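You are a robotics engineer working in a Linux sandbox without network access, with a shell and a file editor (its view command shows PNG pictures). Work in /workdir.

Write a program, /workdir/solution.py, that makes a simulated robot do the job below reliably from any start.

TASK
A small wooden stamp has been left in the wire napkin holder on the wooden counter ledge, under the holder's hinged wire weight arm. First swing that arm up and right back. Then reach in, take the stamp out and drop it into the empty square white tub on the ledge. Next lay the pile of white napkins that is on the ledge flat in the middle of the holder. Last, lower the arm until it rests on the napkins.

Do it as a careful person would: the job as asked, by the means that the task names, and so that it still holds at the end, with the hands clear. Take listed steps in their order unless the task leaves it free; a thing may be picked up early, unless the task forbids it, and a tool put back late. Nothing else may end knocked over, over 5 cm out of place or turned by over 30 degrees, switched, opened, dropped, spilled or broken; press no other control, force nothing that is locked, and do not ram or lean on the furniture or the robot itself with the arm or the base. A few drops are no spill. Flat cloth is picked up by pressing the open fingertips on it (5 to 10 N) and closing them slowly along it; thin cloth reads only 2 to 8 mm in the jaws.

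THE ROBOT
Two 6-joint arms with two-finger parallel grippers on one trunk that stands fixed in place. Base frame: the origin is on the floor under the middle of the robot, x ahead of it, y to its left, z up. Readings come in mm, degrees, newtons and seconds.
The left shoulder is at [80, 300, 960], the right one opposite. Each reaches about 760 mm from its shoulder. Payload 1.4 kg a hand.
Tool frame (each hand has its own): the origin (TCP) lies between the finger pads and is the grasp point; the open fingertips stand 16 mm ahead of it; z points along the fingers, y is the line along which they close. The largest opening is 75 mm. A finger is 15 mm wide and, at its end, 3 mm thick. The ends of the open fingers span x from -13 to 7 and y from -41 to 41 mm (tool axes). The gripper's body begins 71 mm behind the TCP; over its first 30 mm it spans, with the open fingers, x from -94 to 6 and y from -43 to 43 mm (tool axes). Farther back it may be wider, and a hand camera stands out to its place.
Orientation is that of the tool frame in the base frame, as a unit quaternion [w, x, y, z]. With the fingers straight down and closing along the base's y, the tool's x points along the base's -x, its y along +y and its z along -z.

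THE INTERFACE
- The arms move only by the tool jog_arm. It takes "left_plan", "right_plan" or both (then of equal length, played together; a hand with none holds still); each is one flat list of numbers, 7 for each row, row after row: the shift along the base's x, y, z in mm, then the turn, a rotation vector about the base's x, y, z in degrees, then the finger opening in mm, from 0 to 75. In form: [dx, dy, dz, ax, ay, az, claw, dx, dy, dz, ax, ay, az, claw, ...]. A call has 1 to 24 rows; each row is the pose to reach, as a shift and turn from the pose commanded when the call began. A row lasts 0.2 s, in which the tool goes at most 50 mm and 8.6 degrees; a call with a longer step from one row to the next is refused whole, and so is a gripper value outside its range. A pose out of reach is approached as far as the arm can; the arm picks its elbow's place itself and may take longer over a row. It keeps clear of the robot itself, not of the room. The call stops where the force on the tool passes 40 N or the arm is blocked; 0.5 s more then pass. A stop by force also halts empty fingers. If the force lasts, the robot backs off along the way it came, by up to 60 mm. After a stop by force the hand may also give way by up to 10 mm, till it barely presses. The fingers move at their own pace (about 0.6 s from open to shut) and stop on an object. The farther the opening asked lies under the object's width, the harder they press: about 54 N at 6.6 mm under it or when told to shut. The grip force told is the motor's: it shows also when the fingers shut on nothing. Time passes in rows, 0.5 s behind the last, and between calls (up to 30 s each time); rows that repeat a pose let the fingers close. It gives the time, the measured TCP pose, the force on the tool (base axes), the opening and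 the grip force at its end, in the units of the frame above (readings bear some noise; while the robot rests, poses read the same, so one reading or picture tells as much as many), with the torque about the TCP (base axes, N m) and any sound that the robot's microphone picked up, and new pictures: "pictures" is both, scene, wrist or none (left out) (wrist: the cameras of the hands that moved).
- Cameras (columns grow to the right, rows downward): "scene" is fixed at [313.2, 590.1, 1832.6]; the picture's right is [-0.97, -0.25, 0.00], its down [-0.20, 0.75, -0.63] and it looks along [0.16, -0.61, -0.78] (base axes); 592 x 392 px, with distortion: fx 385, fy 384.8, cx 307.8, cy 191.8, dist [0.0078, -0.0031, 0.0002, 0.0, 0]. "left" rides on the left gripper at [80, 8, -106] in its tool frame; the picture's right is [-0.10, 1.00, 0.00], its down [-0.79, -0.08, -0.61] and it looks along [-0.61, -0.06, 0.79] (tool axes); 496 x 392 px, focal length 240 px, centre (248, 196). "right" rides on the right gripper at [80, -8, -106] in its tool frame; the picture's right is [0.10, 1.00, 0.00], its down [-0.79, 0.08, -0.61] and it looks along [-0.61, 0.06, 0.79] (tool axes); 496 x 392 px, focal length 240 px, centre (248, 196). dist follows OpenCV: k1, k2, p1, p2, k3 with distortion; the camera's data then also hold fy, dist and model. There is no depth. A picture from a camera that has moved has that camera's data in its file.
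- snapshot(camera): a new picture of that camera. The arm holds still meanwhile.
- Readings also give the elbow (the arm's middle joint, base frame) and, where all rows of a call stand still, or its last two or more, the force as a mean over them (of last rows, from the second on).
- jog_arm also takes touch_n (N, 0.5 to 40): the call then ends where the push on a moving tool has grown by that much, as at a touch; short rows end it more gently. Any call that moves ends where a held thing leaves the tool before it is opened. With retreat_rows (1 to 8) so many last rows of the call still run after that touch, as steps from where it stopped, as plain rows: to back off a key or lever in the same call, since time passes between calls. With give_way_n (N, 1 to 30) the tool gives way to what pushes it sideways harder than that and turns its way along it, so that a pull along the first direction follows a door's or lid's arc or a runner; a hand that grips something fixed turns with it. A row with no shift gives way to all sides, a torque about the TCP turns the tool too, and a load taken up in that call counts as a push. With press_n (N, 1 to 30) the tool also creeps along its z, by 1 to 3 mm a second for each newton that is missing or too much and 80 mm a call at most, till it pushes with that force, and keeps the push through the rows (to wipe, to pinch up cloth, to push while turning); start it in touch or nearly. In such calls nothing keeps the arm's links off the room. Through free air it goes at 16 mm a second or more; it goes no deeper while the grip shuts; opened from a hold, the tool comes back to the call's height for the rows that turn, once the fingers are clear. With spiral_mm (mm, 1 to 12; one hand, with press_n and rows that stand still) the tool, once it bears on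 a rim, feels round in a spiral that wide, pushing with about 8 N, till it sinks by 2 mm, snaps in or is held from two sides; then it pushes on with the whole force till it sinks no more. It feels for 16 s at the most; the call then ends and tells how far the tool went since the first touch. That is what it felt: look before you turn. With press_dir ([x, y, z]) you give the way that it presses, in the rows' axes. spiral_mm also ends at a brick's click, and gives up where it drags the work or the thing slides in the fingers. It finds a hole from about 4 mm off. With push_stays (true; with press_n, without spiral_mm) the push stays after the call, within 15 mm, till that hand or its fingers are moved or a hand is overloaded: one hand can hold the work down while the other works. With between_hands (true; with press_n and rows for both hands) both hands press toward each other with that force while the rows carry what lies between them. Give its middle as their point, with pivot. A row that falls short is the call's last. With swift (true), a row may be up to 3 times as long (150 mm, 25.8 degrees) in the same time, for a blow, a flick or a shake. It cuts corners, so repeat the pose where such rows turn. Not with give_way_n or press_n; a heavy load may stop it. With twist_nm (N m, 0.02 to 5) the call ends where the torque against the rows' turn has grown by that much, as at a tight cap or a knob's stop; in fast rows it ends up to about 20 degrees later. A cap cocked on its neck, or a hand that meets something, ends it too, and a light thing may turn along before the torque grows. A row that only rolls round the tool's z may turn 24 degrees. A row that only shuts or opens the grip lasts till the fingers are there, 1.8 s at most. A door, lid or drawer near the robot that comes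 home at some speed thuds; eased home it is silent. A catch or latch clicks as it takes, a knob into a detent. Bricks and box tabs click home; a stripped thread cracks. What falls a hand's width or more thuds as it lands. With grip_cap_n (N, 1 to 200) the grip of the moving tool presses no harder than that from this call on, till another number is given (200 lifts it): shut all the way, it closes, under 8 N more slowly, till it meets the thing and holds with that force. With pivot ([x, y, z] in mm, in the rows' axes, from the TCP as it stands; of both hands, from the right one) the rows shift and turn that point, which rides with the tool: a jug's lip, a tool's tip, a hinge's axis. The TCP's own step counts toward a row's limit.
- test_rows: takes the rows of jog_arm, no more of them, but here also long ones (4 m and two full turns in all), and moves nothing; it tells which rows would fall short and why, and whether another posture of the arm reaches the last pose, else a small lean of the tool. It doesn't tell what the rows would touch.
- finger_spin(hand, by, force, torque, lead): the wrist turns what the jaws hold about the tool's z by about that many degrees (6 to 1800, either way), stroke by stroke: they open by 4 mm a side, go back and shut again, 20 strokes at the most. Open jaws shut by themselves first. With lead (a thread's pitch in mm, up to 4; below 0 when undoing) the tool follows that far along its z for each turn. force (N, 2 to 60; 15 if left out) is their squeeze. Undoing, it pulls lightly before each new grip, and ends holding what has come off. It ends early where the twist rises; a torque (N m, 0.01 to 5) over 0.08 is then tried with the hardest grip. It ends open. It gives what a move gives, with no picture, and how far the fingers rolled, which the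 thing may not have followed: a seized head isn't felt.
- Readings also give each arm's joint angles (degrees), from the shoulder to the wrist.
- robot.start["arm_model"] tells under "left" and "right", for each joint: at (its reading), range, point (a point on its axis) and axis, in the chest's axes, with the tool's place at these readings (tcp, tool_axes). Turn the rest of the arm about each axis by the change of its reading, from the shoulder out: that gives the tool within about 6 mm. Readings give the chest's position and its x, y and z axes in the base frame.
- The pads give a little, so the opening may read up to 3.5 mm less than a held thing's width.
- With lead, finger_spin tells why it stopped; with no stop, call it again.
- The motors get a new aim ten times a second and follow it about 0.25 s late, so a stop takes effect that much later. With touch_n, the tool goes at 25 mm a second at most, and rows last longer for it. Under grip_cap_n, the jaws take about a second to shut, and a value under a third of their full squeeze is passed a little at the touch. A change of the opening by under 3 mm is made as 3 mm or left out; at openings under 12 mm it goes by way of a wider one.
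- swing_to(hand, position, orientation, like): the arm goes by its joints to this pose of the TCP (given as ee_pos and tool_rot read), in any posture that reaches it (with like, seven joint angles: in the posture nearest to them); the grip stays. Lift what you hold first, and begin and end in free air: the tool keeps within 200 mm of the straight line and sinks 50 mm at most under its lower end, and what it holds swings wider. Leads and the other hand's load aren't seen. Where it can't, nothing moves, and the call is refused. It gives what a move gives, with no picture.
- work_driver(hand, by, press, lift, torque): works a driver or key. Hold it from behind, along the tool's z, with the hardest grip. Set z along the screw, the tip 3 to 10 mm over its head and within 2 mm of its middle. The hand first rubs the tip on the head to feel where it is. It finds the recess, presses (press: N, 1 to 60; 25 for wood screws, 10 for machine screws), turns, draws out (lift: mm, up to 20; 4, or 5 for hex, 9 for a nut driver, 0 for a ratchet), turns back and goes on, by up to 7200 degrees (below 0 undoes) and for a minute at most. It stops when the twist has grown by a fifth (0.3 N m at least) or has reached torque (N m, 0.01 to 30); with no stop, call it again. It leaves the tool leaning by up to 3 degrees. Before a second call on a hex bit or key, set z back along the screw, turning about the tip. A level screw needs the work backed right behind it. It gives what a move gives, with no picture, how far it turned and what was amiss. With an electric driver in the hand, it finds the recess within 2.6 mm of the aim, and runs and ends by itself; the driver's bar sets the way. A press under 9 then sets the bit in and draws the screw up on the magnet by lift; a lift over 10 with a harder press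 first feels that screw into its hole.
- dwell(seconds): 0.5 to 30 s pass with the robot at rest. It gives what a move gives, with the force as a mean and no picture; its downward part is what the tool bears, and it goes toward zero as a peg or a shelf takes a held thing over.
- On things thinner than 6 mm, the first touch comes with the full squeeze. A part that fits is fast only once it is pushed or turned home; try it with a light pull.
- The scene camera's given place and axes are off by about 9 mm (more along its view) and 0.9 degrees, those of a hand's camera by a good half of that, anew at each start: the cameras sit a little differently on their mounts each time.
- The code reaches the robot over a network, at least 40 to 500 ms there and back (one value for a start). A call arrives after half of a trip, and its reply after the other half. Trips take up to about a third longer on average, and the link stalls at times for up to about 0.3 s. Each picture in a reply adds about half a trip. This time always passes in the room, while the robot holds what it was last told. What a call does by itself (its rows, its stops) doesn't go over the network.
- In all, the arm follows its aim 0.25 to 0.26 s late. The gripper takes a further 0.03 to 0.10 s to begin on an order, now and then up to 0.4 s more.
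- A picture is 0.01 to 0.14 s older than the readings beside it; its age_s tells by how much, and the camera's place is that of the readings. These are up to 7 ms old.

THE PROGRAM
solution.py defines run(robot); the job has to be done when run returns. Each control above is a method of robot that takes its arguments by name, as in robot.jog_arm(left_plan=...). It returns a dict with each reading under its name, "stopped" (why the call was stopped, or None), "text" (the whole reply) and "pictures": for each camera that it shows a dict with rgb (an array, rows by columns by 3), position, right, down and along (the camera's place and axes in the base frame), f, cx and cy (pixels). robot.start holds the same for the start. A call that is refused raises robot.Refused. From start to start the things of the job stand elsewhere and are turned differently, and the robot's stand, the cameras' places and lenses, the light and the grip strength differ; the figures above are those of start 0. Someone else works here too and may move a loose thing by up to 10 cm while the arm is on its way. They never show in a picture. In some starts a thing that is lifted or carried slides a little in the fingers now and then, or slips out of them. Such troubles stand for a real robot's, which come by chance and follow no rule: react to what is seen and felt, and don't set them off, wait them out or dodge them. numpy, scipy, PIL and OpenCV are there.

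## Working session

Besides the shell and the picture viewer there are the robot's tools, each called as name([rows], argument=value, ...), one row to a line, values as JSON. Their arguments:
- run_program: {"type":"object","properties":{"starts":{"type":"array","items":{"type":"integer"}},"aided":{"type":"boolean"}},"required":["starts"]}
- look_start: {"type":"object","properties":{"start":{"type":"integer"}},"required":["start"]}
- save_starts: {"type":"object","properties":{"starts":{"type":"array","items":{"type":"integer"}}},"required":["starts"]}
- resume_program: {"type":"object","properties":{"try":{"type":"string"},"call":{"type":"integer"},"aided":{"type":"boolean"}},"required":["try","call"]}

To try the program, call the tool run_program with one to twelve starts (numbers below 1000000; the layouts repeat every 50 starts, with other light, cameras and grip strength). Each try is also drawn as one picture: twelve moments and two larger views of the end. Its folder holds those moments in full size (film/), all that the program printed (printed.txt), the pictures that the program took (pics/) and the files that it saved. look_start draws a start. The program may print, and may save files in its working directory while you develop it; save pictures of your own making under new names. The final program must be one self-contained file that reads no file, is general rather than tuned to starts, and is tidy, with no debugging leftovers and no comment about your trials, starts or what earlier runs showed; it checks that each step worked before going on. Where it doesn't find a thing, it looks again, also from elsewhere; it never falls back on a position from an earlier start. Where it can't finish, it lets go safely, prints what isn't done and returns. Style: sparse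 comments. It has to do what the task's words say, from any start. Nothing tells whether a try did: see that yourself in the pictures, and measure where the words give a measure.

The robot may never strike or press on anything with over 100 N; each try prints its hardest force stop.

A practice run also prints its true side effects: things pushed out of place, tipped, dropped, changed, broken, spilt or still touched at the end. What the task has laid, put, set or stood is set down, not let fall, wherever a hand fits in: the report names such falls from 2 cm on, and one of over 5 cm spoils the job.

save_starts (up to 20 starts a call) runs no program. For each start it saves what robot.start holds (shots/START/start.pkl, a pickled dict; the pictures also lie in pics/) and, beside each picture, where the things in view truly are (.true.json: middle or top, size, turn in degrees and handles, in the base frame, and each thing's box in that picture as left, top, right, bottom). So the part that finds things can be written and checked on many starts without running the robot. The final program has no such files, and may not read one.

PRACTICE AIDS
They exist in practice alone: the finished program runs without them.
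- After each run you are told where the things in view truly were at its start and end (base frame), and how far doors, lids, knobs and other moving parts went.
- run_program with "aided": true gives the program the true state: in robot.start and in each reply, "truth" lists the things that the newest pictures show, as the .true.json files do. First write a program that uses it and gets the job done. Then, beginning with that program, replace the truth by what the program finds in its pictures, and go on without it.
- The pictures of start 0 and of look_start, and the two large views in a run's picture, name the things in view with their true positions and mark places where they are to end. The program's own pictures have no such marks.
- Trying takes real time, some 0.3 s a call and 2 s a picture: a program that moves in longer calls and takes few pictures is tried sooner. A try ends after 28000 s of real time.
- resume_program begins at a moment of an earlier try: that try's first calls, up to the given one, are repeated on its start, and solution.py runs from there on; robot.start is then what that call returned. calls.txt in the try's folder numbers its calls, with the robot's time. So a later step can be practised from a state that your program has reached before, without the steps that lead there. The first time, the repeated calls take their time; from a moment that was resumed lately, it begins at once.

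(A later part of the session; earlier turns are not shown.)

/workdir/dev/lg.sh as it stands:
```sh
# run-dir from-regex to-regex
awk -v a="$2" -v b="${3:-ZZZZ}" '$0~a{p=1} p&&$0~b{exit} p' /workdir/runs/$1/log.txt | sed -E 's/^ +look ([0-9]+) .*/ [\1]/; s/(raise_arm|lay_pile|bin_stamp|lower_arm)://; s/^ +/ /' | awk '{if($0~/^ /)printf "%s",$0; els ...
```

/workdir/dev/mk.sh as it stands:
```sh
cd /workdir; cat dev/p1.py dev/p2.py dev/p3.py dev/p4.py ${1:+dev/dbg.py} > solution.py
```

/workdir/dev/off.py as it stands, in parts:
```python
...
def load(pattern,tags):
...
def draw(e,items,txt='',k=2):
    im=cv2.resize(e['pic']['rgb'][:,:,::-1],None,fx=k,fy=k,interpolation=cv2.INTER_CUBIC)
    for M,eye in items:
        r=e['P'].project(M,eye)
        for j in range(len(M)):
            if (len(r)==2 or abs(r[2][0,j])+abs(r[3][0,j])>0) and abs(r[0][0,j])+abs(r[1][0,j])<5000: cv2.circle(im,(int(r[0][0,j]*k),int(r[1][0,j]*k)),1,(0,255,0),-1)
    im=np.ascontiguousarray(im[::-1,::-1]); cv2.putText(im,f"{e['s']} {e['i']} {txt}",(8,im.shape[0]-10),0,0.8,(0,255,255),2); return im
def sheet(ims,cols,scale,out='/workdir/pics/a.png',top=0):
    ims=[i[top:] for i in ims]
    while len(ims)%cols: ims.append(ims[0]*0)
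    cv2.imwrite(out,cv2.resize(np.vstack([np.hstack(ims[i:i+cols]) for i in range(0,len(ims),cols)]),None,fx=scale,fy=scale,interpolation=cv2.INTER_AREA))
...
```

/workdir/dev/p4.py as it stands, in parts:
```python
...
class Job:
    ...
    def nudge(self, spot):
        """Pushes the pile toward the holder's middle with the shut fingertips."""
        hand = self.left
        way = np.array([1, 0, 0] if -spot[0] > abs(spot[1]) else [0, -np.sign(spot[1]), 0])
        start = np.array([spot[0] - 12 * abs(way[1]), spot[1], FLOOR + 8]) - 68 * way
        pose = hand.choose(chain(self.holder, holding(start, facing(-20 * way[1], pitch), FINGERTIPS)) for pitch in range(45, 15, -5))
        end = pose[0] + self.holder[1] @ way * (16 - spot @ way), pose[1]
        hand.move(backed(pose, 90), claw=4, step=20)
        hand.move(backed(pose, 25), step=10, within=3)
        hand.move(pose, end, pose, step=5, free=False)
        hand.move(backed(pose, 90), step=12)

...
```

```bash
cd /workdir && sh dev/lg.sh 018_start1 'pile_in_holder' 'ZZZ' | sed -E 's/ w[0-9.]+//; s/err \([^)]*\)//g' | cut -c1-170; sh dev/mk.sh d
```

```text
L pile_in_holder:1/view_holder:3 (-115 132 139) p48 lag (2.5 -1.7 -3.9) [2] fit holder (1.8 87 0.6)  q 0.81 find pile (6.1 -19.1 87) q 0.85
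L nudge:7 (-71 25 101) p46 lag (1.3 -1.1 -0.9)
L nudge:8 (-28 10.0 59) p45 lag (1.9 -1.7 -5.5)
L nudge:8 (-26 7.8 56) p45 lag (-0.3 0.5 -2.5) TRUE holder (-0.2 -2.0 45) y0 t0 pile (9.3 2.0 22) y85 t0
L nudge:9 (-10.5 5.0 38) p45 lag (0.6 -2.6 -1.9)
L nudge:10 (-70 24 95) p46 lag (-0.1 -0.9 4.4)
L pile_in_holder:1/view_holder:3 (-116 132 135) p49 lag (2.6 -0.6 0.1) [3] fit holder (1.7 87 0.8)  q 0.84 find pile (10.0 3.9 85) q 0.84
L nudge:7 (-69 135 102) p45 lag (1.5 -1.4 -2.6)
L nudge:8 (-28 151 59) p45 lag (3.0 -0.7 -5.7)
L nudge:8 (-27 151 54) p45 lag (2.2 -1.4 -0.5) TRUE arm 96.5 pile (11.0 -19.3 22) y86 t0
L nudge:9 (-10.4 156 35) p46 lag (2.3 0.1 1.6)
L nudge:10 (-69 134 97) p46 lag (1.3 -0.5 2.4)
L pile_in_holder:1/view_holder:3 (-116 131 141) p48 lag (2.1 -1.0 -6.4) [4] fit holder (1.4 89 1.1)  q 0.87 find pile (11.3 -18.2 86) q 0.89
L nudge:7 (-127 68 105) p45 lag (1.1 -0.4 -5.6)
L nudge:8 (-83 71 60) p45 lag (2.9 -2.0 -5.7)
L nudge:8 (-82 70 56) p45 lag (2.3 -1.1 -2.0)
L nudge:8 (-82 71 53) p45 lag (2.0 -1.7 0.7) TRUE arm 93.8 holder (4.9 -1.5 45) y1 t0 pile (26 -21 22) y88 t0
L nudge:9 (-60 70 36) p45 lag (-2.1 -1.2 0.2)
L nudge:10 (-127 68 95) p46 lag (0.9 -0.5 4.7)
L pile_in_holder:1/view_holder:3 (-117 132 142) p48 lag (2.4 -0.7 -6.8) [5] fit holder (5.5 90 1.6)  q 0.87 find pile (21 -19.4 86) q 0.80
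```

```bash
cd /workdir && sed -i 's/way \* (16 - spot @ way)/way * (12 - spot @ way)/' dev/p4.py && sh dev/mk.sh d
```

```text
(no output)
```

run_program(starts=[13,16,17,18,19,20,22,23,24,28], aided=true)

```text
start 13: the program ran to its end; ended at 295 s after 139 calls; force stops 0; side effects: none; picture: runs/019_start13/film.png
truly, at the start (base frame, mm): napkin weight arm middle [603.0, 62.0, 1034.0], turned to 32.1 degrees (shut 0.0, open 130.0); loyalty stamp middle [595.0, 51.0, 998.0], turned 3.0 degrees; plastic tub middle [594.0, -137.0, 1000.0], turned 168.0 degrees; napkin pile middle [607.0, 259.0, 958.0], turned 92.0 degrees; wire napkin holder middle [597.0, 62.0, 995.0], turned 3.0 degrees; vinegar bottle middle [722.0, 234.0, 983.0], turned -52.0 degrees; oil bottle middle [753.0, 322.0, 947.0], turned 3.0 degrees; tip tin middle [717.0, 472.0, 917.0], turned -47.0 degrees; salmon tin middle [803.0, 206.0, 913.0], turned -22.0 degrees; salmon tin middle [804.0, 206.0, 874.0], turned -64.0 degrees; salmon tin middle [803.0, 206.0, 952.0], turned -20.0 degrees; salmon tin middle [804.0, 206.0, 991.0], turned -29.0 degrees; salmon tin middle [803.0, 206.0, 1030.0], turned -54.0 degrees
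truly, at the end (base frame, mm): napkin weight arm middle [588.0, 65.0, 1002.0], turned to 5.8 degrees (shut 0.0, open 130.0); loyalty stamp middle [578.0, -100.0, 988.0], turned 34.0 degrees; plastic tub middle [592.0, -132.0, 1000.0], turned 167.0 degrees; napkin pile middle [574.0, 56.0, 972.0], turned 89.0 degrees; wire napkin holder middle [579.0, 65.0, 995.0], turned 0.0 degrees
truly, parts that move: napkin weight arm turns from 0 (shut) to 130 (open) degrees: 32.1 at the start, 5.8 to 121.2 on the way, 5.8 at the end
the left hand was stopped (stopped in row 2 (left hand): the held thing left the tool; the commanded pose is now the measured one)
the left hand was stopped (stopped in row 20 (left hand): the held thing left the tool; the commanded pose is now the measured one)

start 16: the program ran to its end; ended at 263 s after 127 calls; force stops 0; side effects: none; picture: runs/019_start16/film.png
truly, at the start (base frame, mm): napkin weight arm middle [611.0, 4.0, 1033.0], turned to 32.1 degrees (shut 0.0, open 130.0); loyalty stamp middle [603.0, -6.0, 997.0], turned 1.0 degrees; plastic tub middle [617.0, -329.0, 999.0], turned -17.0 degrees; napkin pile middle [601.0, 197.0, 957.0], turned 164.0 degrees; wire napkin holder middle [605.0, 4.0, 995.0], turned 1.0 degrees; tip tin middle [737.0, 411.0, 917.0], turned -49.0 degrees; vinegar bottle middle [735.0, 173.0, 982.0], turned -54.0 degrees; oil bottle middle [769.0, 260.0, 947.0], turned 1.0 degrees; salmon tin middle [815.0, 142.0, 913.0], turned -24.0 degrees; salmon tin middle [816.0, 142.0, 874.0], turned -65.0 degrees
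truly, at the end (base frame, mm): napkin weight arm middle [622.0, 2.0, 1001.0], turned to 5.8 degrees (shut 0.0, open 130.0); loyalty stamp middle [610.0, -328.0, 987.0], turned 2.0 degrees; plastic tub middle [614.0, -329.0, 999.0], turned -18.0 degrees; napkin pile middle [614.0, -1.0, 971.0], turned 179.0 degrees; wire napkin holder middle [613.0, 2.0, 995.0], turned 2.0 degrees
truly, parts that move: napkin weight arm turns from 0 (shut) to 130 (open) degrees: 32.1 at the start, 5.8 to 119.5 on the way, 5.8 at the end

start 17: the program ran to its end; ended at 378 s after 188 calls; force stops 0; side effects: none; picture: runs/019_start17/film.png
truly, at the start (base frame, mm): napkin weight arm middle [559.0, -46.0, 1035.0], turned to 32.1 degrees (shut 0.0, open 130.0); loyalty stamp middle [549.0, -55.0, 1000.0], turned -5.0 degrees; plastic tub middle [532.0, -397.0, 1002.0], turned -18.0 degrees; napkin pile middle [560.0, 284.0, 960.0], turned -40.0 degrees; wire napkin holder middle [553.0, -45.0, 997.0], turned -5.0 degrees; tip tin middle [722.0, 348.0, 919.0], turned -55.0 degrees; vinegar bottle middle [698.0, 111.0, 985.0], turned -60.0 degrees
truly, at the end (base frame, mm): napkin weight arm middle [566.0, -46.0, 1004.0], turned to 5.8 degrees (shut 0.0, open 130.0); loyalty stamp middle [515.0, -399.0, 990.0], turned -12.0 degrees; plastic tub middle [520.0, -394.0, 1002.0], turned -19.0 degrees; napkin pile middle [567.0, -49.0, 974.0], turned -7.0 degrees; wire napkin holder middle [556.0, -45.0, 997.0], turned -4.0 degrees
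truly, parts that move: napkin weight arm turns from 0 (shut) to 130 (open) degrees: 32.1 at the start, 5.8 to 120.3 on the way, 5.8 at the end
the right hand was stopped (stopped in row 15 (right hand): the held thing left the tool; the commanded pose is now the measured one)
the fingers missed the weight arm's ball

start 18: the program ran to its end; ended at 331 s after 168 calls; force stops 0; side effects: none; picture: runs/019_start18/film.png
truly, at the start (base frame, mm): napkin weight arm middle [598.0, 72.0, 1043.0], turned to 32.1 degrees (shut 0.0, open 130.0); loyalty stamp middle [590.0, 61.0, 1007.0], turned 2.0 degrees; plastic tub middle [625.0, -140.0, 1009.0], turned 173.0 degrees; napkin pile middle [570.0, 335.0, 967.0], turned 62.0 degrees; wire napkin holder middle [592.0, 71.0, 1004.0], turned 2.0 degrees; vinegar bottle middle [720.0, 242.0, 992.0], turned -53.0 degrees; oil bottle middle [752.0, 330.0, 956.0], turned 2.0 degrees; tip tin middle [717.0, 480.0, 926.0], turned -48.0 degrees; salmon tin middle [801.0, 213.0, 883.0], turned -64.0 degrees; salmon tin middle [800.0, 213.0, 922.0], turned -23.0 degrees; salmon tin middle [800.0, 213.0, 961.0], turned -20.0 degrees; salmon tin middle [800.0, 213.0, 1000.0], turned -30.0 degrees; salmon tin middle [800.0, 213.0, 1039.0], turned -55.0 degrees; sauce bottle middle [834.0, 309.0, 981.0], turned -48.0 degrees
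truly, at the end (base frame, mm): napkin weight arm middle [606.0, 72.0, 1011.0], turned to 5.8 degrees (shut 0.0, open 130.0); loyalty stamp middle [615.0, -142.0, 997.0], turned -16.0 degrees; plastic tub middle [624.0, -139.0, 1009.0], turned 173.0 degrees; napkin pile middle [580.0, 40.0, 981.0], turned 82.0 degrees; wire napkin holder middle [597.0, 72.0, 1004.0], turned 2.0 degrees; vinegar bottle middle [720.0, 242.0, 992.0], turned -53.0 degrees
truly, parts that move: napkin weight arm turns from 0 (shut) to 130 (open) degrees: 32.1 at the start, 5.8 to 121.3 on the way, 5.8 at the end
the fingers missed the weight arm's ball

start 19: the program ran to its end; ended at 290 s after 128 calls; force stops 0; side effects: none; picture: runs/019_start19/film.png
truly, at the start (base frame, mm): napkin weight arm middle [609.0, -36.0, 1044.0], turned to 32.1 degrees (shut 0.0, open 130.0); loyalty stamp middle [600.0, -46.0, 1008.0], turned 0.0 degrees; plastic tub middle [608.0, -310.0, 1010.0], turned 52.0 degrees; napkin pile middle [562.0, 230.0, 968.0], turned -172.0 degrees; wire napkin holder middle [602.0, -36.0, 1006.0], turned 0.0 degrees; tip tin middle [739.0, 369.0, 928.0], turned -50.0 degrees; vinegar bottle middle [735.0, 131.0, 993.0], turned -55.0 degrees; oil bottle middle [770.0, 218.0, 958.0], turned 0.0 degrees
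truly, at the end (base frame, mm): napkin weight arm middle [623.0, -32.0, 1012.0], turned to 5.8 degrees (shut 0.0, open 130.0); loyalty stamp middle [604.0, -315.0, 998.0], turned 2.0 degrees; plastic tub middle [604.0, -315.0, 1010.0], turned 52.0 degrees; napkin pile middle [612.0, -32.0, 982.0], turned -180.0 degrees; wire napkin holder middle [614.0, -32.0, 1006.0], turned 1.0 degrees
truly, parts that move: napkin weight arm turns from 0 (shut) to 130 (open) degrees: 32.1 at the start, 5.8 to 119.7 on the way, 5.8 at the end

start 20: the program ran to its end; ended at 294 s after 149 calls; force stops 0; side effects: none; picture: runs/019_start20/film.png
truly, at the start (base frame, mm): napkin weight arm middle [587.0, 4.0, 1030.0], turned to 32.1 degrees (shut 0.0, open 130.0); loyalty stamp middle [579.0, -7.0, 994.0], turned 2.0 degrees; plastic tub middle [615.0, -277.0, 996.0], turned 87.0 degrees; napkin pile middle [557.0, 343.0, 954.0], turned -29.0 degrees; wire napkin holder middle [581.0, 3.0, 991.0], turned 2.0 degrees; tip tin middle [707.0, 412.0, 914.0], turned -48.0 degrees; vinegar bottle middle [709.0, 174.0, 979.0], turned -53.0 degrees; oil bottle middle [741.0, 262.0, 944.0], turned 2.0 degrees
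truly, at the end (base frame, mm): napkin weight arm middle [595.0, 2.0, 998.0], turned to 5.8 degrees (shut 0.0, open 130.0); loyalty stamp middle [612.0, -280.0, 984.0], turned -4.0 degrees; plastic tub middle [614.0, -276.0, 996.0], turned 87.0 degrees; napkin pile middle [590.0, 0.0, 968.0], turned 1.0 degrees; wire napkin holder middle [585.0, 2.0, 991.0], turned 2.0 degrees; vinegar bottle middle [709.0, 174.0, 979.0], turned -53.0 degrees
truly, parts that move: napkin weight arm turns from 0 (shut) to 130 (open) degrees: 32.1 at the start, 5.8 to 121.4 on the way, 5.8 at the end

start 22: the program ran to its end; ended at 321 s after 142 calls; force stops 0; side effects: none; picture: runs/019_start22/film.png
truly, at the start (base frame, mm): napkin weight arm middle [565.0, -76.0, 1036.0], turned to 32.1 degrees (shut 0.0, open 130.0); loyalty stamp middle [556.0, -86.0, 1000.0], turned -4.0 degrees; plastic tub middle [542.0, -315.0, 1002.0], turned 179.0 degrees; napkin pile middle [535.0, 104.0, 960.0], turned -79.0 degrees; wire napkin holder middle [559.0, -76.0, 997.0], turned -4.0 degrees; tip tin middle [724.0, 319.0, 920.0], turned -54.0 degrees; oil bottle middle [744.0, 166.0, 950.0], turned -4.0 degrees; vinegar bottle middle [703.0, 81.0, 985.0], turned -59.0 degrees
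truly, at the end (base frame, mm): napkin weight arm middle [572.0, -63.0, 1004.0], turned to 5.8 degrees (shut 0.0, open 130.0); loyalty stamp middle [535.0, -317.0, 990.0], turned -9.0 degrees; plastic tub middle [542.0, -315.0, 1002.0], turned 179.0 degrees; napkin pile middle [576.0, -59.0, 974.0], turned -92.0 degrees; wire napkin holder middle [562.0, -62.0, 997.0], turned -6.0 degrees
truly, parts that move: napkin weight arm turns from 0 (shut) to 130 (open) degrees: 32.1 at the start, 5.8 to 120.6 on the way, 5.8 at the end

start 23: the program ran to its end; ended at 285 s after 141 calls; force stops 0; side effects: none; picture: runs/019_start23/film.png
truly, at the start (base frame, mm): napkin weight arm middle [568.0, -7.0, 1031.0], turned to 32.1 degrees (shut 0.0, open 130.0); loyalty stamp middle [559.0, -16.0, 995.0], turned -1.0 degrees; plastic tub middle [531.0, -298.0, 997.0], turned 3.0 degrees; napkin pile middle [555.0, 279.0, 955.0], turned -113.0 degrees; wire napkin holder middle [561.0, -6.0, 992.0], turned -1.0 degrees; tip tin middle [707.0, 396.0, 915.0], turned -51.0 degrees; vinegar bottle middle [697.0, 158.0, 980.0], turned -56.0 degrees; oil bottle middle [734.0, 244.0, 945.0], turned -1.0 degrees
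truly, at the end (base frame, mm): napkin weight arm middle [576.0, -7.0, 999.0], turned to 5.8 degrees (shut 0.0, open 130.0); loyalty stamp middle [517.0, -299.0, 985.0], turned -2.0 degrees; plastic tub middle [518.0, -297.0, 997.0], turned 2.0 degrees; napkin pile middle [575.0, -7.0, 969.0], turned -90.0 degrees; wire napkin holder middle [567.0, -7.0, 992.0], turned -1.0 degrees; vinegar bottle middle [697.0, 158.0, 980.0], turned -56.0 degrees; tip tin middle [707.0, 396.0, 915.0], turned -51.0 degrees
truly, parts that move: napkin weight arm turns from 0 (shut) to 130 (open) degrees: 32.1 at the start, 5.8 to 120.3 on the way, 5.8 at the end

start 24: the program ran to its end; ended at 147 s after 69 calls; force stops 0; side effects: none; picture: runs/019_start24/film.png
truly, at the start (base frame, mm): napkin weight arm middle [590.0, 118.0, 1048.0], turned to 32.1 degrees (shut 0.0, open 130.0); loyalty stamp middle [580.0, 109.0, 1013.0], turned -7.0 degrees; plastic tub middle [569.0, -234.0, 1015.0], turned 77.0 degrees; napkin pile middle [614.0, 327.0, 973.0], turned -1.0 degrees; wire napkin holder middle [584.0, 119.0, 1010.0], turned -7.0 degrees; vinegar bottle middle [735.0, 269.0, 998.0], turned -62.0 degrees; oil bottle middle [780.0, 351.0, 962.0], turned -7.0 degrees; fifty-cent coin middle [467.0, -673.0, 966.0], turned -43.0 degrees; salmon tin middle [812.0, 228.0, 889.0], turned -73.0 degrees; salmon tin middle [810.0, 228.0, 928.0], turned -31.0 degrees; salmon tin middle [810.0, 228.0, 967.0], turned -29.0 degrees; tip tin middle [769.0, 505.0, 932.0], turned -57.0 degrees; salmon tin middle [811.0, 228.0, 1006.0], turned -38.0 degrees; salmon tin middle [810.0, 228.0, 1045.0], turned -64.0 degrees
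truly, at the end (base frame, mm): napkin weight arm middle [669.0, 114.0, 1109.0], turned to 120.2 degrees (shut 0.0, open 130.0); loyalty stamp middle [555.0, -236.0, 1003.0], turned -45.0 degrees; plastic tub middle [557.0, -232.0, 1015.0], turned 76.0 degrees; napkin pile middle [614.0, 327.0, 973.0], turned -1.0 degrees; wire napkin holder middle [587.0, 122.0, 1010.0], turned -6.0 degrees; one-dollar coin middle [512.0, -633.0, 966.0], turned 83.0 degrees; fifty-cent coin middle [467.0, -673.0, 966.0], turned -43.0 degrees; vinegar bottle middle [735.0, 269.0, 998.0], turned -62.0 degrees
truly, parts that move: napkin weight arm turns from 0 (shut) to 130 (open) degrees: 32.1 at the start, 32.1 to 120.3 on the way, 120.2 at the end
the tub is not in sight
the tub is not in sight
the tub is not in sight

start 28: the program ran to its end; ended at 426 s after 221 calls; force stops 0; side effects: none; picture: runs/019_start28/film.png
truly, at the start (base frame, mm): napkin weight arm middle [616.0, -36.0, 1041.0], turned to 32.1 degrees (shut 0.0, open 130.0); loyalty stamp middle [606.0, -45.0, 1006.0], turned -5.0 degrees; plastic tub middle [593.0, -303.0, 1008.0], turned 145.0 degrees; napkin pile middle [600.0, 218.0, 966.0], turned 52.0 degrees; wire napkin holder middle [609.0, -36.0, 1003.0], turned -5.0 degrees; tip tin middle [781.0, 356.0, 925.0], turned -55.0 degrees; vinegar bottle middle [756.0, 119.0, 991.0], turned -60.0 degrees; oil bottle middle [798.0, 203.0, 955.0], turned -5.0 degrees
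truly, at the end (base frame, mm): napkin weight arm middle [621.0, -35.0, 1010.0], turned to 5.8 degrees (shut 0.0, open 130.0); loyalty stamp middle [579.0, -304.0, 996.0], turned -21.0 degrees; plastic tub middle [593.0, -303.0, 1008.0], turned 146.0 degrees; napkin pile middle [606.0, -38.0, 980.0], turned 84.0 degrees; wire napkin holder middle [611.0, -35.0, 1003.0], turned -4.0 degrees
truly, parts that move: napkin weight arm turns from 0 (shut) to 130 (open) degrees: 32.1 at the start, 5.8 to 122.1 on the way, 5.8 at the end
the napkins would not slide to the ledge's edge
```

```bash
cd /workdir && python dev/sm.py 019 1 1; grep -h -A2 'look.*lower_arm:13' runs/019*/log.txt | grep fit_arm | awk '{printf "%s%s", $NF, (NR%3?",":" | ")}'
```

```text
13 a96.4 H(1 -0) | S-T(-13 33 -12 t54) T(-2 5) | !!the left hand was stopped (stopped in row 2 (left hand): the held thing left the tool; the commanded pose is now the measured one)!! | P-H(-4 -10 z22 y-1) | !!the left hand was stopped (stopped in row 20 (left hand): the held thing left the tool; the commanded pose is now the measured one)!! | a-18.9 H(-18 4 y-2) P-H(-5 -9) sh11
16 a94.7 H(5 -3) | S-T(-4 1 -12) T(-3 0) | P-H(1 -2 z22 y-3) | a-18.9 H(8 -2 y1) P-H(1 -3) sh06
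17 a95.6 H(2 -1) | S-T(-5 -5 -12) T(-12 2) | P-H(11 -4 z22 y-3) | !!the right hand was stopped (stopped in row 15 (right hand): the held thing left the tool; the commanded pose is now the measured one)!! | !!the fingers missed the weight arm's ball!! | a-18.9 H(3 0 y1) P-H(11 -3) sh06
18 a96.5 H(1 -0) | S-T(-9 -3 -12) T(-1 1) | P-H(-0 -6 z22 y-4) | !!the fingers missed the weight arm's ball!! | a-18.9 H(5 1) P-H(-18 -32) sh06
19 a95.0 H(5 3 y1) | S-T(0 0 -12) T(-4 -5) | P-H(-3 1 z22 y1) | a-18.9 H(12 4 y1) P-H(-2 0) sh07
20 a96.7 H(1 -0) | S-T(-2 -4 -12) T(-1 1) | P-H(5 -1 z22 y-2) | a-18.9 H(4 -1) P-H(5 -2) sh07
22 a94.9 H(4 1) | S-T(-7 -2 -12) T(0 0) | P-H(13 4 z22 y2) | a-18.9 H(2 14 y-2) P-H(14 4) sh06
23 a95.4 H(4 -1 y1) | S-T(-1 -2 -12) T(-13 1) | P-H(9 1 z22 y1) | a-18.9 H(6 -1) P-H(8 0) sh09
24 a95.5 H(3 3 y1) | !!the tub is not in sight!! | !!the tub is not in sight!! | !!the tub is not in sight!! | S-T(-2 -4 -12) T(-12 0)
28 a97.3 H(0 0 y1) | S-T(-14 -3 -12) T(0 0) | !!the napkins would not slide to the ledge's edge!! | P-H(-6 -2 z22 y-2) | a-18.9 H(2 1 y1) P-H(-5 -4) sh06
fit holder survey:10 20 [52, 60, 62] 79 100
fit holder raise_arm:2 10 [77, 84, 92] 99 107
find stamp raise_arm:2 10 [49, 50, 52] 79 92
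fit holder raise_arm:9 20 [97, 99, 100] 108 117
fit_arm raise_arm:14 10 [55, 56, 61] 67 71
fit_arm raise_arm:20 10 [56, 59, 59] 66 72
fit tub bin_stamp:2 12 [80, 87, 93] 109 116
fit holder bin_stamp:5/take_stamp:10 10 [76, 86, 93] 95 103
find stamp bin_stamp:5/take_stamp:10 10 [54, 58, 69] 81 95
fit holder bin_stamp:5/take_stamp:12 10 [92, 94, 99] 105 113
find stamp bin_stamp:5/take_stamp:12 10 [61, 63, 64] 82 97
fit tub bin_stamp:6/drop_stamp:6 11 [46, 57, 62] 69 90
fit tub bin_stamp:7/stamp_in_tub:6 11 [55, 76, 81] 82 101
fit pile lay_pile:3 10 [75, 85, 99] 107 114
fit pile lay_pile:4/slide_to_edge:8 40 [88, 88, 88] 102 109
fit pile lay_pile:4/slide_to_edge:16/drag:19 9 [86, 92, 95] 99 104
fit pile lay_pile:5/take_pile:8 9 [99, 103, 108] 109 114
fit holder lay_pile:7 9 [77, 78, 79] 83 95
fit holder lay_pile:10/pile_in_holder:1 12 [75, 78, 79] 84 87
find pile lay_pile:10/pile_in_holder:1 12 [74, 80, 84] 88 95
fit holder lower_arm:2 13 [68, 71, 75] 85 93
fit holder lower_arm:3 26 [67, 70, 73] 78 91
fit_arm lower_arm:5 19 [19, 19, 22] 54 79
fit_arm lower_arm:7 11 [33, 52, 59] 63 76
fit holder lower_arm:13 27 [69, 75, 75] 83 98
fit_arm lower_arm:13 27 [47, 48, 50] 70 95
fit pile lay_pile:4/slide_to_edge:14/drag:19 14 [79, 87, 89] 103 106
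fit tub bin_stamp:3/stamp_in_tub:6 1 [47] 47 47
fit holder lay_pile:2/pile_in_holder:1 1 [124] 124 124
find pile lay_pile:2/pile_in_holder:1 1 [15] 15 15
0.50,0.48,0.47 | 0.81,0.65,0.68 | 0.71,0.95,0.90 | 0.67,0.59,0.71 | 0.65,0.78,0.65 | 0.74,0.65,0.60 | 0.65,0.70,0.64 | 0.85,0.78,0.82 | 0.70,0.75,0.71 | 
```

```bash
cd /workdir && cat > dev/l2.sh <<'EOF'
sh /workdir/dev/lg.sh "$@" | sed -E 's/err \([^)]*\) //g; s/stopped in row.*measured one/STOP/; s/ y-?0 / /g; s/ t0//g; s/\/(approach|view_holder):[0-9]//' | cut -c1-175
EOF
sh dev/l2.sh 019_start18 'lower_arm:5' 'ZZZ' | awk 'NR<=22' 
```

```text
L 5 (36 62 208) p9 lag (0.9 0.7 -2.6) w60.5 [24] fit_arm (-0.1 3.1 -3.2) q 0.62
L 6 (57 65 202) p10 lag (-0.1 0.8 -2.7) w45.3
L 6 (57 65 196) p10 lag (-0.9 0.8 2.8) w45.3
L 6 (58 65 196) p10 lag (-1.1 0.6 3.6) w45.3
L 6 (57 66 195) p10 lag (-0.4 -0.1 3.8) w45.3 [25] fit_arm (0.0 0.7 2.6) q 0.69
L 8 (63 68 206) p9 lag (1.4 -1.6 -5.6) w45.3
L 8 (66 67 206) p9 lag (1.7 -0.8 -6.2) w45.3
L 8 (69 67 206) p9 lag (0.9 -1.2 -6.3) w45.3
L 8 (72 68 205) p9 lag (1.8 -1.6 -6.7) w45.3
L 8 (73 68 205) p10 lag (3.0 -1.6 -7.2) w45.6
L 8 (74 68 205) p10 lag (5.7 -1.7 -7.6) w45.3
L 9 (73 68 205) p10 lag (0.6 0.1 0.4) w45.3 TRUE arm 96.3 holder (1.0 1.0 45) pile (0.8 -5.0 22) y86
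L 9 (71 69 211) p10 lag (2.6 -1.4 -5.7) w0.0
L 9 (71 69 210) p10 lag (-0.4 0.5 1.1) w0.0
L 9 (71 69 210) p10 lag (-0.4 0.4 1.1) w35.0
L 9 (42 69 215) p9 lag (0.0 -0.7 0.4) w35.0
FAILED the fingers missed the weight arm's ball
L withdraw:5 (2.0 70 222) p9 lag (0.4 -0.9 -1.1) w35.0
L withdraw:7 (2.3 70 222) p9 lag (-0.3 0.1 -0.2) w35.0
L withdraw:9/park:2 (-259 302 173) p50 lag (1.4 -0.2 -3.0) w75.0
L 2 (-120 153 138) p48 lag (0.6 0.2 1.8) w75.0 [26] fit holder (1.5 63 0.4) q 0.93
```

```bash
cd /workdir && sh dev/l2.sh 019_start13 'lay_pile:8' 'FAILED' ; sh dev/l2.sh 019_start13 'lower_arm:5' 'withdraw';  sh dev/l2.sh 019_start17 'lower_arm:5' 'withdraw'
```

```text
L 8 (-37 51 91) p28 lag (0.7 1.7 0.5) w13.1 TRUE pile (0.5 -11.0 49) y90 t27
L 8 (-37 52 74) p28 lag (0.3 0.7 -0.0) w13.1 TRUE pile (2.5 -11.1 44) y90 t27
L 8 (-35 52 69) p28 lag (-1.2 0.9 -2.9) w13.1 TRUE pile (-0.5 -11.0 35) y90 t15
L 8 (-35 52 67) p28 lag (-1.3 1.0 -0.7) w50.2 TRUE pile (-2.4 -8.9 29) y89 t8
L 8 (-39 52 54) p28 lag (-1.4 0.9 -1.7) w50.2 TRUE arm 96.5 pile (-3.4 -9.9 22) y89
L 8 (-63 52 54) p27 lag (-5.1 1.2 -1.3) w50.2
L 8 (-128 83 151) p28 lag (-1.0 0.9 2.8) w50.2
L 10/pile_in_holder:1 (-117 143 139) p47 lag (-1.0 -0.0 1.0) w75.0 [19] fit holder (2.0 56 -0.3) q 0.87 find pile (-6.5 -9.5 90) q 0.93
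L 2 (-115 104 130) p48 lag (2.3 -3.3 4.9) w75.0 [20] fit holder (1.6 53 -0.4) q 0.71
L 3 (-83 58 110) p33 lag (1.8 -1.1 10.7) w59.7 [21] fit holder (0.6 56 -0.4) q 0.84
L 3 (-69 59 100) p32 lag (3.0 -0.7 10.8) w44.8 [22] fit holder (0.1 57 -0.2) q 0.84
L 4 (-19.0 59 186) p6 lag (-0.1 1.2 14.0) w44.8
L 5 (37 54 181) p6 lag (1.1 1.1 13.6) w59.9 [23] fit_arm (0.0 3.6 -0.9) q 0.79
L 6 (58 56 178) p6 lag (0.3 0.7 14.1) w46.2
L 6 (59 57 178) p6 lag (-0.9 -0.4 13.8) w46.2
L 6 (58 57 177) p6 lag (0.1 0.1 14.6) w46.2
L 6 (58 56 178) p6 lag (0.2 0.4 14.5) w46.2 [24] fit_arm (-0.2 -1.6 0.5) q 0.76
L 8 (66 54 179) p6 lag (0.1 0.6 12.8) w46.2
L 8 (68 54 180) p6 lag (1.0 0.4 11.7) w46.2
L 8 (71 55 180) p6 lag (0.9 -0.7 10.9) w46.2
L 8 (74 53 179) p6 lag (0.9 0.3 11.7) w46.2
L 8 (74 53 179) p6 lag (3.8 -0.1 11.6) w46.2
L 9 (74 53 179) p5 lag (0.4 0.3 0.3) w46.4 TRUE arm 96.3
L 9 (73 54 166) p7 lag (1.3 -1.0 12.9) w14.1 TRUE arm -18.9 holder (-17.9 3.8 45) y-2 pile (-23 -5.0 22) y87


L 5 (37 54 181) p6 lag (1.1 1.1 13.6) w59.9 [23] fit_arm (0.0 3.6 -0.9) q 0.79
L 6 (58 56 178) p6 lag (0.3 0.7 14.1) w46.2
L 6 (59 57 178) p6 lag (-0.9 -0.4 13.8) w46.2
L 6 (58 57 177) p6 lag (0.1 0.1 14.6) w46.2
L 6 (58 56 178) p6 lag (0.2 0.4 14.5) w46.2 [24] fit_arm (-0.2 -1.6 0.5) q 0.76
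L 8 (66 54 179) p6 lag (0.1 0.6 12.8) w46.2
L 8 (68 54 180) p6 lag (1.0 0.4 11.7) w46.2
L 8 (71 55 180) p6 lag (0.9 -0.7 10.9) w46.2
L 8 (74 53 179) p6 lag (0.9 0.3 11.7) w46.2
L 8 (74 53 179) p6 lag (3.8 -0.1 11.6) w46.2
L 9 (74 53 179) p5 lag (0.4 0.3 0.3) w46.4 TRUE arm 96.3
L 9 (73 54 166) p7 lag (1.3 -1.0 12.9) w14.1 TRUE arm -18.9 holder (-17.9 3.8 45) y-2 pile (-23 -5.0 22) y87
FAILED the left hand was stopped (STOP)
L 10 (-41 60 120) p27 lag (0.0 0.0 0.0) w0.0 STOP


R 5 (44 -36 195) p10 lag (0.4 0.5 2.4) w59.9 [30] fit_arm (-0.1 -2.3 -0.6) q 0.69
R 6 (63 -38 192) p10 lag (0.7 0.6 1.8) w45.1 [31] fit_arm (0.4 0.3 2.3) q 0.66
R 8 (72 -36 196) p10 lag (-0.1 -1.0 -1.3) w45.1
R 8 (76 -36 196) p10 lag (-0.8 -1.0 -2.1) w45.1
R 8 (78 -36 196) p10 lag (-0.4 -1.6 -2.4) w45.1
R 8 (80 -36 195) p10 lag (0.8 -1.6 -2.5) w45.1
R 8 (80 -36 196) p10 lag (3.5 -1.5 -3.6) w45.1
R 9 (80 -36 199) p10 lag (0.4 0.1 -3.5) w45.1 TRUE arm 95.2 holder (3.0 0.2 45) y1 pile (13.3 -3.0 22) y-2
R 9 (80 -35 199) p10 lag (0.5 -0.7 -3.3) w10.7 TRUE arm -18.9 pile (14.3 -2.9 22) y-2
FAILED the right hand was stopped (STOP)
R 10 (-17.7 -39 151) p24 lag (0.0 0.0 0.0) w0.0 STOP
```

```bash
cd /workdir && python - <<'EOF'
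import pickle,numpy as np
np.set_printoptions(suppress=True,precision=1,linewidth=220)
f=lambda a:' '.join('%.1f'%v for v in a)
L,P=pickle.load(open('runs/019_start18/log.pkl','rb'))
i=[k for k,p in enumerate(P) if p['tag'].startswith('lower_arm')][0]
for p in P[i-3:i+16]: print(p['tag'][6:12],f(p['q'][1:4]),'| lead',f(p['lead'][1:4]),'| s',f(p['sense'][1:4]),'| sag',f(p['sag'][1:4]),'| lagz %.1f'%p['lag'][2])
EOF
grep -n -B3 -A3 'FAILED' runs/019_start13/log.txt | head -8 | cut -c1-200; grep -c 'reach' runs/019*/log.txt | tr '\n' ' '
```

```text
le:8 21.9 98.4 4.3 | lead -0.8 0.1 -0.2 | s -1.0 1.0 -1.0 | sag 0.4 -1.0 0.6 | lagz 1.9
le:8 5.3 95.4 25.5 | lead -0.6 -0.9 0.6 | s -1.0 -1.0 1.0 | sag 0.4 -1.0 0.6 | lagz 0.4
le:10/ 14.9 69.0 54.5 | lead -0.1 -0.5 0.3 | s -0.4 1.0 -0.3 | sag 0.1 -0.6 0.3 | lagz 1.7
arm:2/ 15.3 67.6 53.0 | lead 0.6 -0.7 -0.1 | s 1.0 -1.0 -1.0 | sag 0.1 -0.8 0.3 | lagz -3.6
arm:3/ 16.8 78.5 31.4 | lead 0.6 -0.2 -0.4 | s 1.0 1.0 -1.0 | sag 0.1 -0.4 0.3 | lagz 3.0
arm:3/ 19.2 77.1 28.8 | lead 0.7 -0.8 -0.1 | s 1.0 -1.0 -1.0 | sag 0.0 -0.6 0.1 | lagz -3.1
arm:4 18.8 73.1 8.4 | lead 0.7 -0.8 -0.4 | s 1.0 -1.0 -1.0 | sag 0.1 -0.5 0.2 | lagz 0.2
arm:5 30.5 58.6 9.9 | lead 1.0 -1.4 1.2 | s 1.0 -1.0 1.0 | sag 0.1 -0.4 0.0 | lagz -2.6
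arm:6 35.6 51.6 12.4 | lead 0.5 0.1 0.0 | s 1.0 -1.0 1.0 | sag 0.4 -0.8 0.6 | lagz -2.7
arm:6 35.4 52.9 11.4 | lead -0.7 0.5 -0.3 | s -1.0 1.0 -1.0 | sag 0.1 0.1 -0.1 | lagz 2.8
arm:6 35.5 52.8 11.6 | lead -1.0 0.6 -0.1 | s -1.0 1.0 -0.0 | sag -0.1 0.1 0.0 | lagz 3.6
arm:6 35.2 53.3 11.5 | lead -0.9 0.2 -0.3 | s -1.0 1.0 -1.0 | sag -0.3 0.1 0.0 | lagz 3.8
arm:8 36.9 49.1 12.9 | lead 0.8 -1.0 0.9 | s 1.0 -1.0 1.0 | sag -0.3 -0.1 0.0 | lagz -5.6
arm:8 37.9 47.4 13.5 | lead 0.7 -0.7 0.6 | s 1.0 -1.0 1.0 | sag -0.3 -0.1 0.0 | lagz -6.2
arm:8 39.0 45.6 14.2 | lead 0.5 -0.3 0.5 | s 1.0 -1.0 1.0 | sag -0.3 -0.1 0.0 | lagz -6.3
arm:8 39.6 44.6 14.5 | lead 0.9 -0.8 0.6 | s 1.0 -1.0 1.0 | sag -0.3 -0.1 0.0 | lagz -6.7
arm:8 40.4 43.2 15.3 | lead 1.0 -0.7 0.2 | s 1.0 -1.0 1.0 | sag -0.3 -0.1 0.0 | lagz -7.2
arm:8 41.2 41.2 17.1 | lead 1.3 -0.6 -0.7 | s 1.0 -1.0 1.0 | sag -0.3 -0.1 0.0 | lagz -7.6
arm:9 40.9 41.8 16.8 | lead -0.1 -0.7 0.3 | s 0.0 0.0 0.0 | sag -0.3 -0.1 0.0 | lagz 0.4
134-      TRUE pile (-54 225 11.0) y89 t4
135-L lay_pile:5/take_pile:11 (-90 285 40) p27 lag (4.1 -0.5 8.0) w60.4
136-      TRUE pile (-43 225 27) y90 t23
137:FAILED the left hand was stopped (stopped in row 2 (left hand): the held thing left the tool; the commanded pose is now the measured one)
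138-L lay_pile:5/take_pile:11 (-85 284 52) p25 lag (0.0 0.0 0.0) w13.1 stopped in row 2 (left hand): the held thing left the tool; the commanded pose is now the measured one
139-      TRUE pile (-46 226 142) y90 t24
140-L withdraw:7 (-88 285 169) p26 lag (2.5 -0.4 9.4) w13.1
--
runs/019_start13/log.txt:0 runs/019_start16/log.txt:0 runs/019_start17/log.txt:0 runs/019_start18/log.txt:0 runs/019_start19/log.txt:0 runs/019_start20/log.txt:0 runs/019_start22/log.txt:0 runs/019_start23/log.txt:0 runs/019_start24/log.txt:0 runs/019_start28/log.txt:0 
```

```bash
cd /workdir && sh dev/l2.sh 019_start18 'withdraw:9' 'lower_arm:13' | tail -n 12; sh dev/l2.sh 019_start22 'lower_arm:6' 'lower_arm:13' | grep -v '^. 8 .*w4[0-9.]*$'; sh dev/l2.sh 019_start19 'lower_arm:6' 'lower_arm:13' | grep -v '^. 8 .*w4[0-9.]*$'
```

```text
L 11 (-47 64 58) p35 lag (-1.0 -0.6 0.1) w11.5 TRUE arm -12.1
L 11 (-47 64 55) p35 lag (-1.0 -0.4 0.6) w11.5 TRUE arm -12.7
L 11 (-47 64 53) p35 lag (-0.7 -0.6 -0.3) w11.5 TRUE arm -13.6
L 11 (-46 64 52) p35 lag (-0.5 -0.5 -0.9) w11.5 TRUE arm -15.2
L 11 (-45 64 49) p35 lag (-0.8 -0.3 -0.2) w11.5 TRUE arm -16.6
L 11 (-45 64 46) p35 lag (-0.6 -0.3 0.3) w11.5 TRUE arm -17.1
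L 11 (-44 64 45) p35 lag (-0.4 -0.0 -1.3) w11.5 TRUE arm -17.2 holder (4.0 0.9 45) pile (3.8 -5.1 22) y86
L 11 (-43 64 45) p35 lag (-0.4 -0.2 -3.3) w11.5 TRUE arm -17.1 holder (5.0 0.8 45) pile (3.8 -6.1 22) y86
L 12 (-43 63 45) p35 lag (-0.2 0.4 -0.7) w11.5 TRUE arm -18.9 pile (3.8 -5.1 22) y86
L 12 (-43 63 46) p34 lag (-0.7 0.7 -1.1) w35.6
L 12 (-74 62 64) p35 lag (-1.9 1.2 4.7) w35.6 TRUE pile (-12.9 -31 22) y80


R 6 (58 -48 200) p10 lag (-0.6 -0.0 -0.0) w44.7 [25] fit_arm (-0.1 1.5 2.2) q 0.52
R 9 (72 -48 202) p10 lag (0.4 -0.4 -0.9) w44.7 TRUE arm 95.8
R 9 (72 -48 199) p10 lag (0.3 -0.6 2.4) w11.2 TRUE arm 4.1 pile (15.8 18.1 22) y-88 TRUE arm -9.0
R 10 (-48 -41 64) p34 lag (-0.3 -0.7 -2.0) w11.2 TRUE arm -10.7
R 11 (-47 -41 60) p35 lag (-0.2 -0.6 -2.5) w11.2 TRUE arm -11.8
R 11 (-46 -41 58) p35 lag (-0.4 -0.7 -2.6) w11.2 TRUE arm -13.4
R 11 (-46 -41 55) p35 lag (-0.2 -0.8 -2.0) w11.2 TRUE arm -14.8
R 11 (-45 -41 52) p34 lag (-0.7 -0.8 -1.4) w11.2 TRUE arm -15.4
R 11 (-45 -42 51) p35 lag (-0.3 -0.5 -2.5) w11.2 TRUE arm -16.4
R 11 (-44 -41 49) p34 lag (-0.1 -0.7 -3.0) w11.2 TRUE arm -16.6
R 12 (-44 -41 49) p34 lag (0.4 -0.5 0.1) w11.2 TRUE arm -18.9
R 12 (-45 -41 49) p34 lag (0.6 -0.8 0.1) w35.1
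R 12 (-77 -39 69) p35 lag (-0.1 -0.8 2.9) w35.1


R 6 (62 -42 198) p5 lag (0.0 -0.8 -1.3) w44.8 [23] fit_arm (-0.1 0.7 2.1) q 0.59
R 9 (73 -41 196) p6 lag (0.4 0.3 2.0) w44.8 TRUE arm 94.9 holder (5.0 4.0 46) y1
R 9 (73 -41 194) p6 lag (0.9 0.7 4.5) w11.4 TRUE arm 7.1 holder (9.0 3.0 46) y1 pile (6.0 4.0 22) y-180 TRUE arm -8.5
R 10 (-45 -40 63) p35 lag (0.3 0.4 -1.5) w11.4 TRUE arm -10.7
R 11 (-44 -40 59) p35 lag (0.2 0.3 -1.2) w11.4 TRUE arm -12.1
R 11 (-44 -40 56) p35 lag (0.3 0.3 -0.4) w11.4 TRUE arm -14.3
R 11 (-43 -40 52) p35 lag (0.0 0.3 1.5) w11.4 TRUE arm -15.1
R 11 (-42 -40 50) p35 lag (0.2 0.4 0.5) w11.4 TRUE arm -15.6
R 11 (-42 -40 49) p35 lag (0.8 0.3 -0.7) w11.4 TRUE arm -17.0
R 11 (-41 -40 46) p35 lag (0.7 0.3 -0.3) w11.4 TRUE arm -17.6 holder (10.0 3.0 46) y1 pile (8.0 4.0 22) y-180
R 11 (-39 -39 45) p35 lag (-0.6 0.1 -1.6) w11.4 TRUE arm -17.7 holder (11.0 4.0 46) y1 pile (9.0 4.0 22) y-180
R 11 (-38 -39 45) p34 lag (-1.0 -0.1 -3.3) w11.4
R 12 (-38 -39 46) p34 lag (-0.0 -0.3 -0.8) w11.6 TRUE arm -18.9 holder (12.0 4.0 46) y1 pile (10.0 4.0 22) y-180
R 12 (-38 -39 46) p34 lag (-0.0 -0.5 -0.8) w35.3
R 12 (-70 -45 63) p35 lag (-0.6 2.6 5.5) w35.3
```

```bash
cd /workdir && tail -n 19 runs/019_start18/log.txt | head -8 | cut -c1-150;  sh dev/l2.sh 019_start22 'lay_pile:10' 'lower_arm:6'; cat > dev/c21.py <<'EOF'
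from off import *
D=load('019_start18',lambda t,i:t.startswith('lower_arm:3'))[-1:]+load('019_start18',lambda t,i:t.startswith('lower_arm:13'))[:2]
sheet([draw(e,[],e['tag'][10:22],k=1) for e in D],3,0.9)
EOF
cd dev && python c21.py
```

```text
      TRUE arm -17.1 holder (5.0 0.8 45) y0 t0 pile (3.8 -6.1 22) y86 t0
L lower_arm:12 (-43 63 45) p35 lag (-0.2 0.4 -0.7) w11.5
      TRUE arm -18.9 pile (3.8 -5.1 22) y86 t0
L lower_arm:12 (-43 63 46) p34 lag (-0.7 0.7 -1.1) w35.6
L lower_arm:12 (-74 62 64) p35 lag (-1.9 1.2 4.7) w35.6
      TRUE pile (-12.9 -31 22) y80 t0
L lower_arm:13 (-74 64 69) p35 lag (-1.0 -0.3 -3.2) w60.5
   look 31 l lower_arm:13/locate:2

L 10/pile_in_holder:1 (-112 -21 134) p48 lag (0.9 0.6 1.3) w74.9 [18] fit holder (5.3 -62 -0.1) q 0.83 find pile (-12.0 -0.8 -90) q 0.87
L 15/nudge:7 (-145 -63 101) p45 lag (-0.7 1.1 -1.4) w16.1 TRUE pile (2.9 30 22) y-91
L 15/nudge:8 (-100 -63 57) p45 lag (0.0 0.6 -3.4) w4.2
L 15/nudge:8 (-100 -62 51) p45 lag (0.7 0.0 3.3) w4.2
L 15/nudge:8 (-100 -62 59) p45 lag (0.1 -0.3 -4.7) w4.2
L 15/nudge:8 (-99 -63 53) p45 lag (-0.2 0.5 0.8) w4.2 TRUE pile (11.9 31 22) y-89
L 15/nudge:9 (-79 -63 34) p45 lag (-2.4 0.4 1.9) w4.2
L 15/nudge:10 (-144 -64 100) p45 lag (-1.4 1.6 0.1) w4.2
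L 10/pile_in_holder:1 (-111 -15.2 135) p48 lag (1.7 -1.3 -0.3) w74.6 [19] fit holder (5.0 -63 0.1) q 0.84 find pile (6.5 31 -88) q 0.80
L 15/nudge:7 (-67 11.9 102) p44 lag (-0.7 -0.0 -2.3) w9.4 TRUE arm 95.2 holder (3.5 7.3 45) y-2 pile (11.6 35 22) y-90
L 15/nudge:8 (-24 27 52) p45 lag (0.0 0.8 2.0) w6.5 TRUE arm 95.7 holder (3.2 12.2 45) y-3 pile (15.9 17.1 22) y-88
L 15/nudge:9 (-10.3 33 45) p45 lag (2.9 0.6 -9.0) w4.9 TRUE arm 95.9 holder (2.0 14.2 45) y-2 pile (14.8 18.1 22) y-88
L 15/nudge:10 (-70 15.4 92) p45 lag (3.2 -3.6 8.1) w4.9
L 10/pile_in_holder:1 (-111 -17.5 141) p48 lag (0.5 -0.8 -5.7) w74.9 [20] fit holder (2.2 -49 -1.9) q 0.87 find pile (10.3 5.7 -86) q 0.84
L 19/park:2 (-263 294 179) p51 lag (0.0 0.8 -1.8) w74.9
R 2 (-112 -90 135) p48 lag (-2.1 -0.9 -0.1) w74.9 [21] fit holder (2.5 -42 -2.7) q 0.87
R 3 (-82 -39 118) p33 lag (1.8 0.8 3.3) w59.8 [22] fit holder (2.7 -43 -2.5) q 0.91
R 3 (-63 -40 114) p32 lag (-0.5 0.1 -3.4) w44.7 [23] fit holder (3.5 -44 -2.2) q 0.80
R 4 (-19.2 -41 219) p10 lag (-0.5 -1.1 -4.0) w44.7
R 5 (37 -44 204) p10 lag (0.6 0.2 0.9) w59.8 [24] fit_arm (0.0 -3.5 -1.5) q 0.56
```

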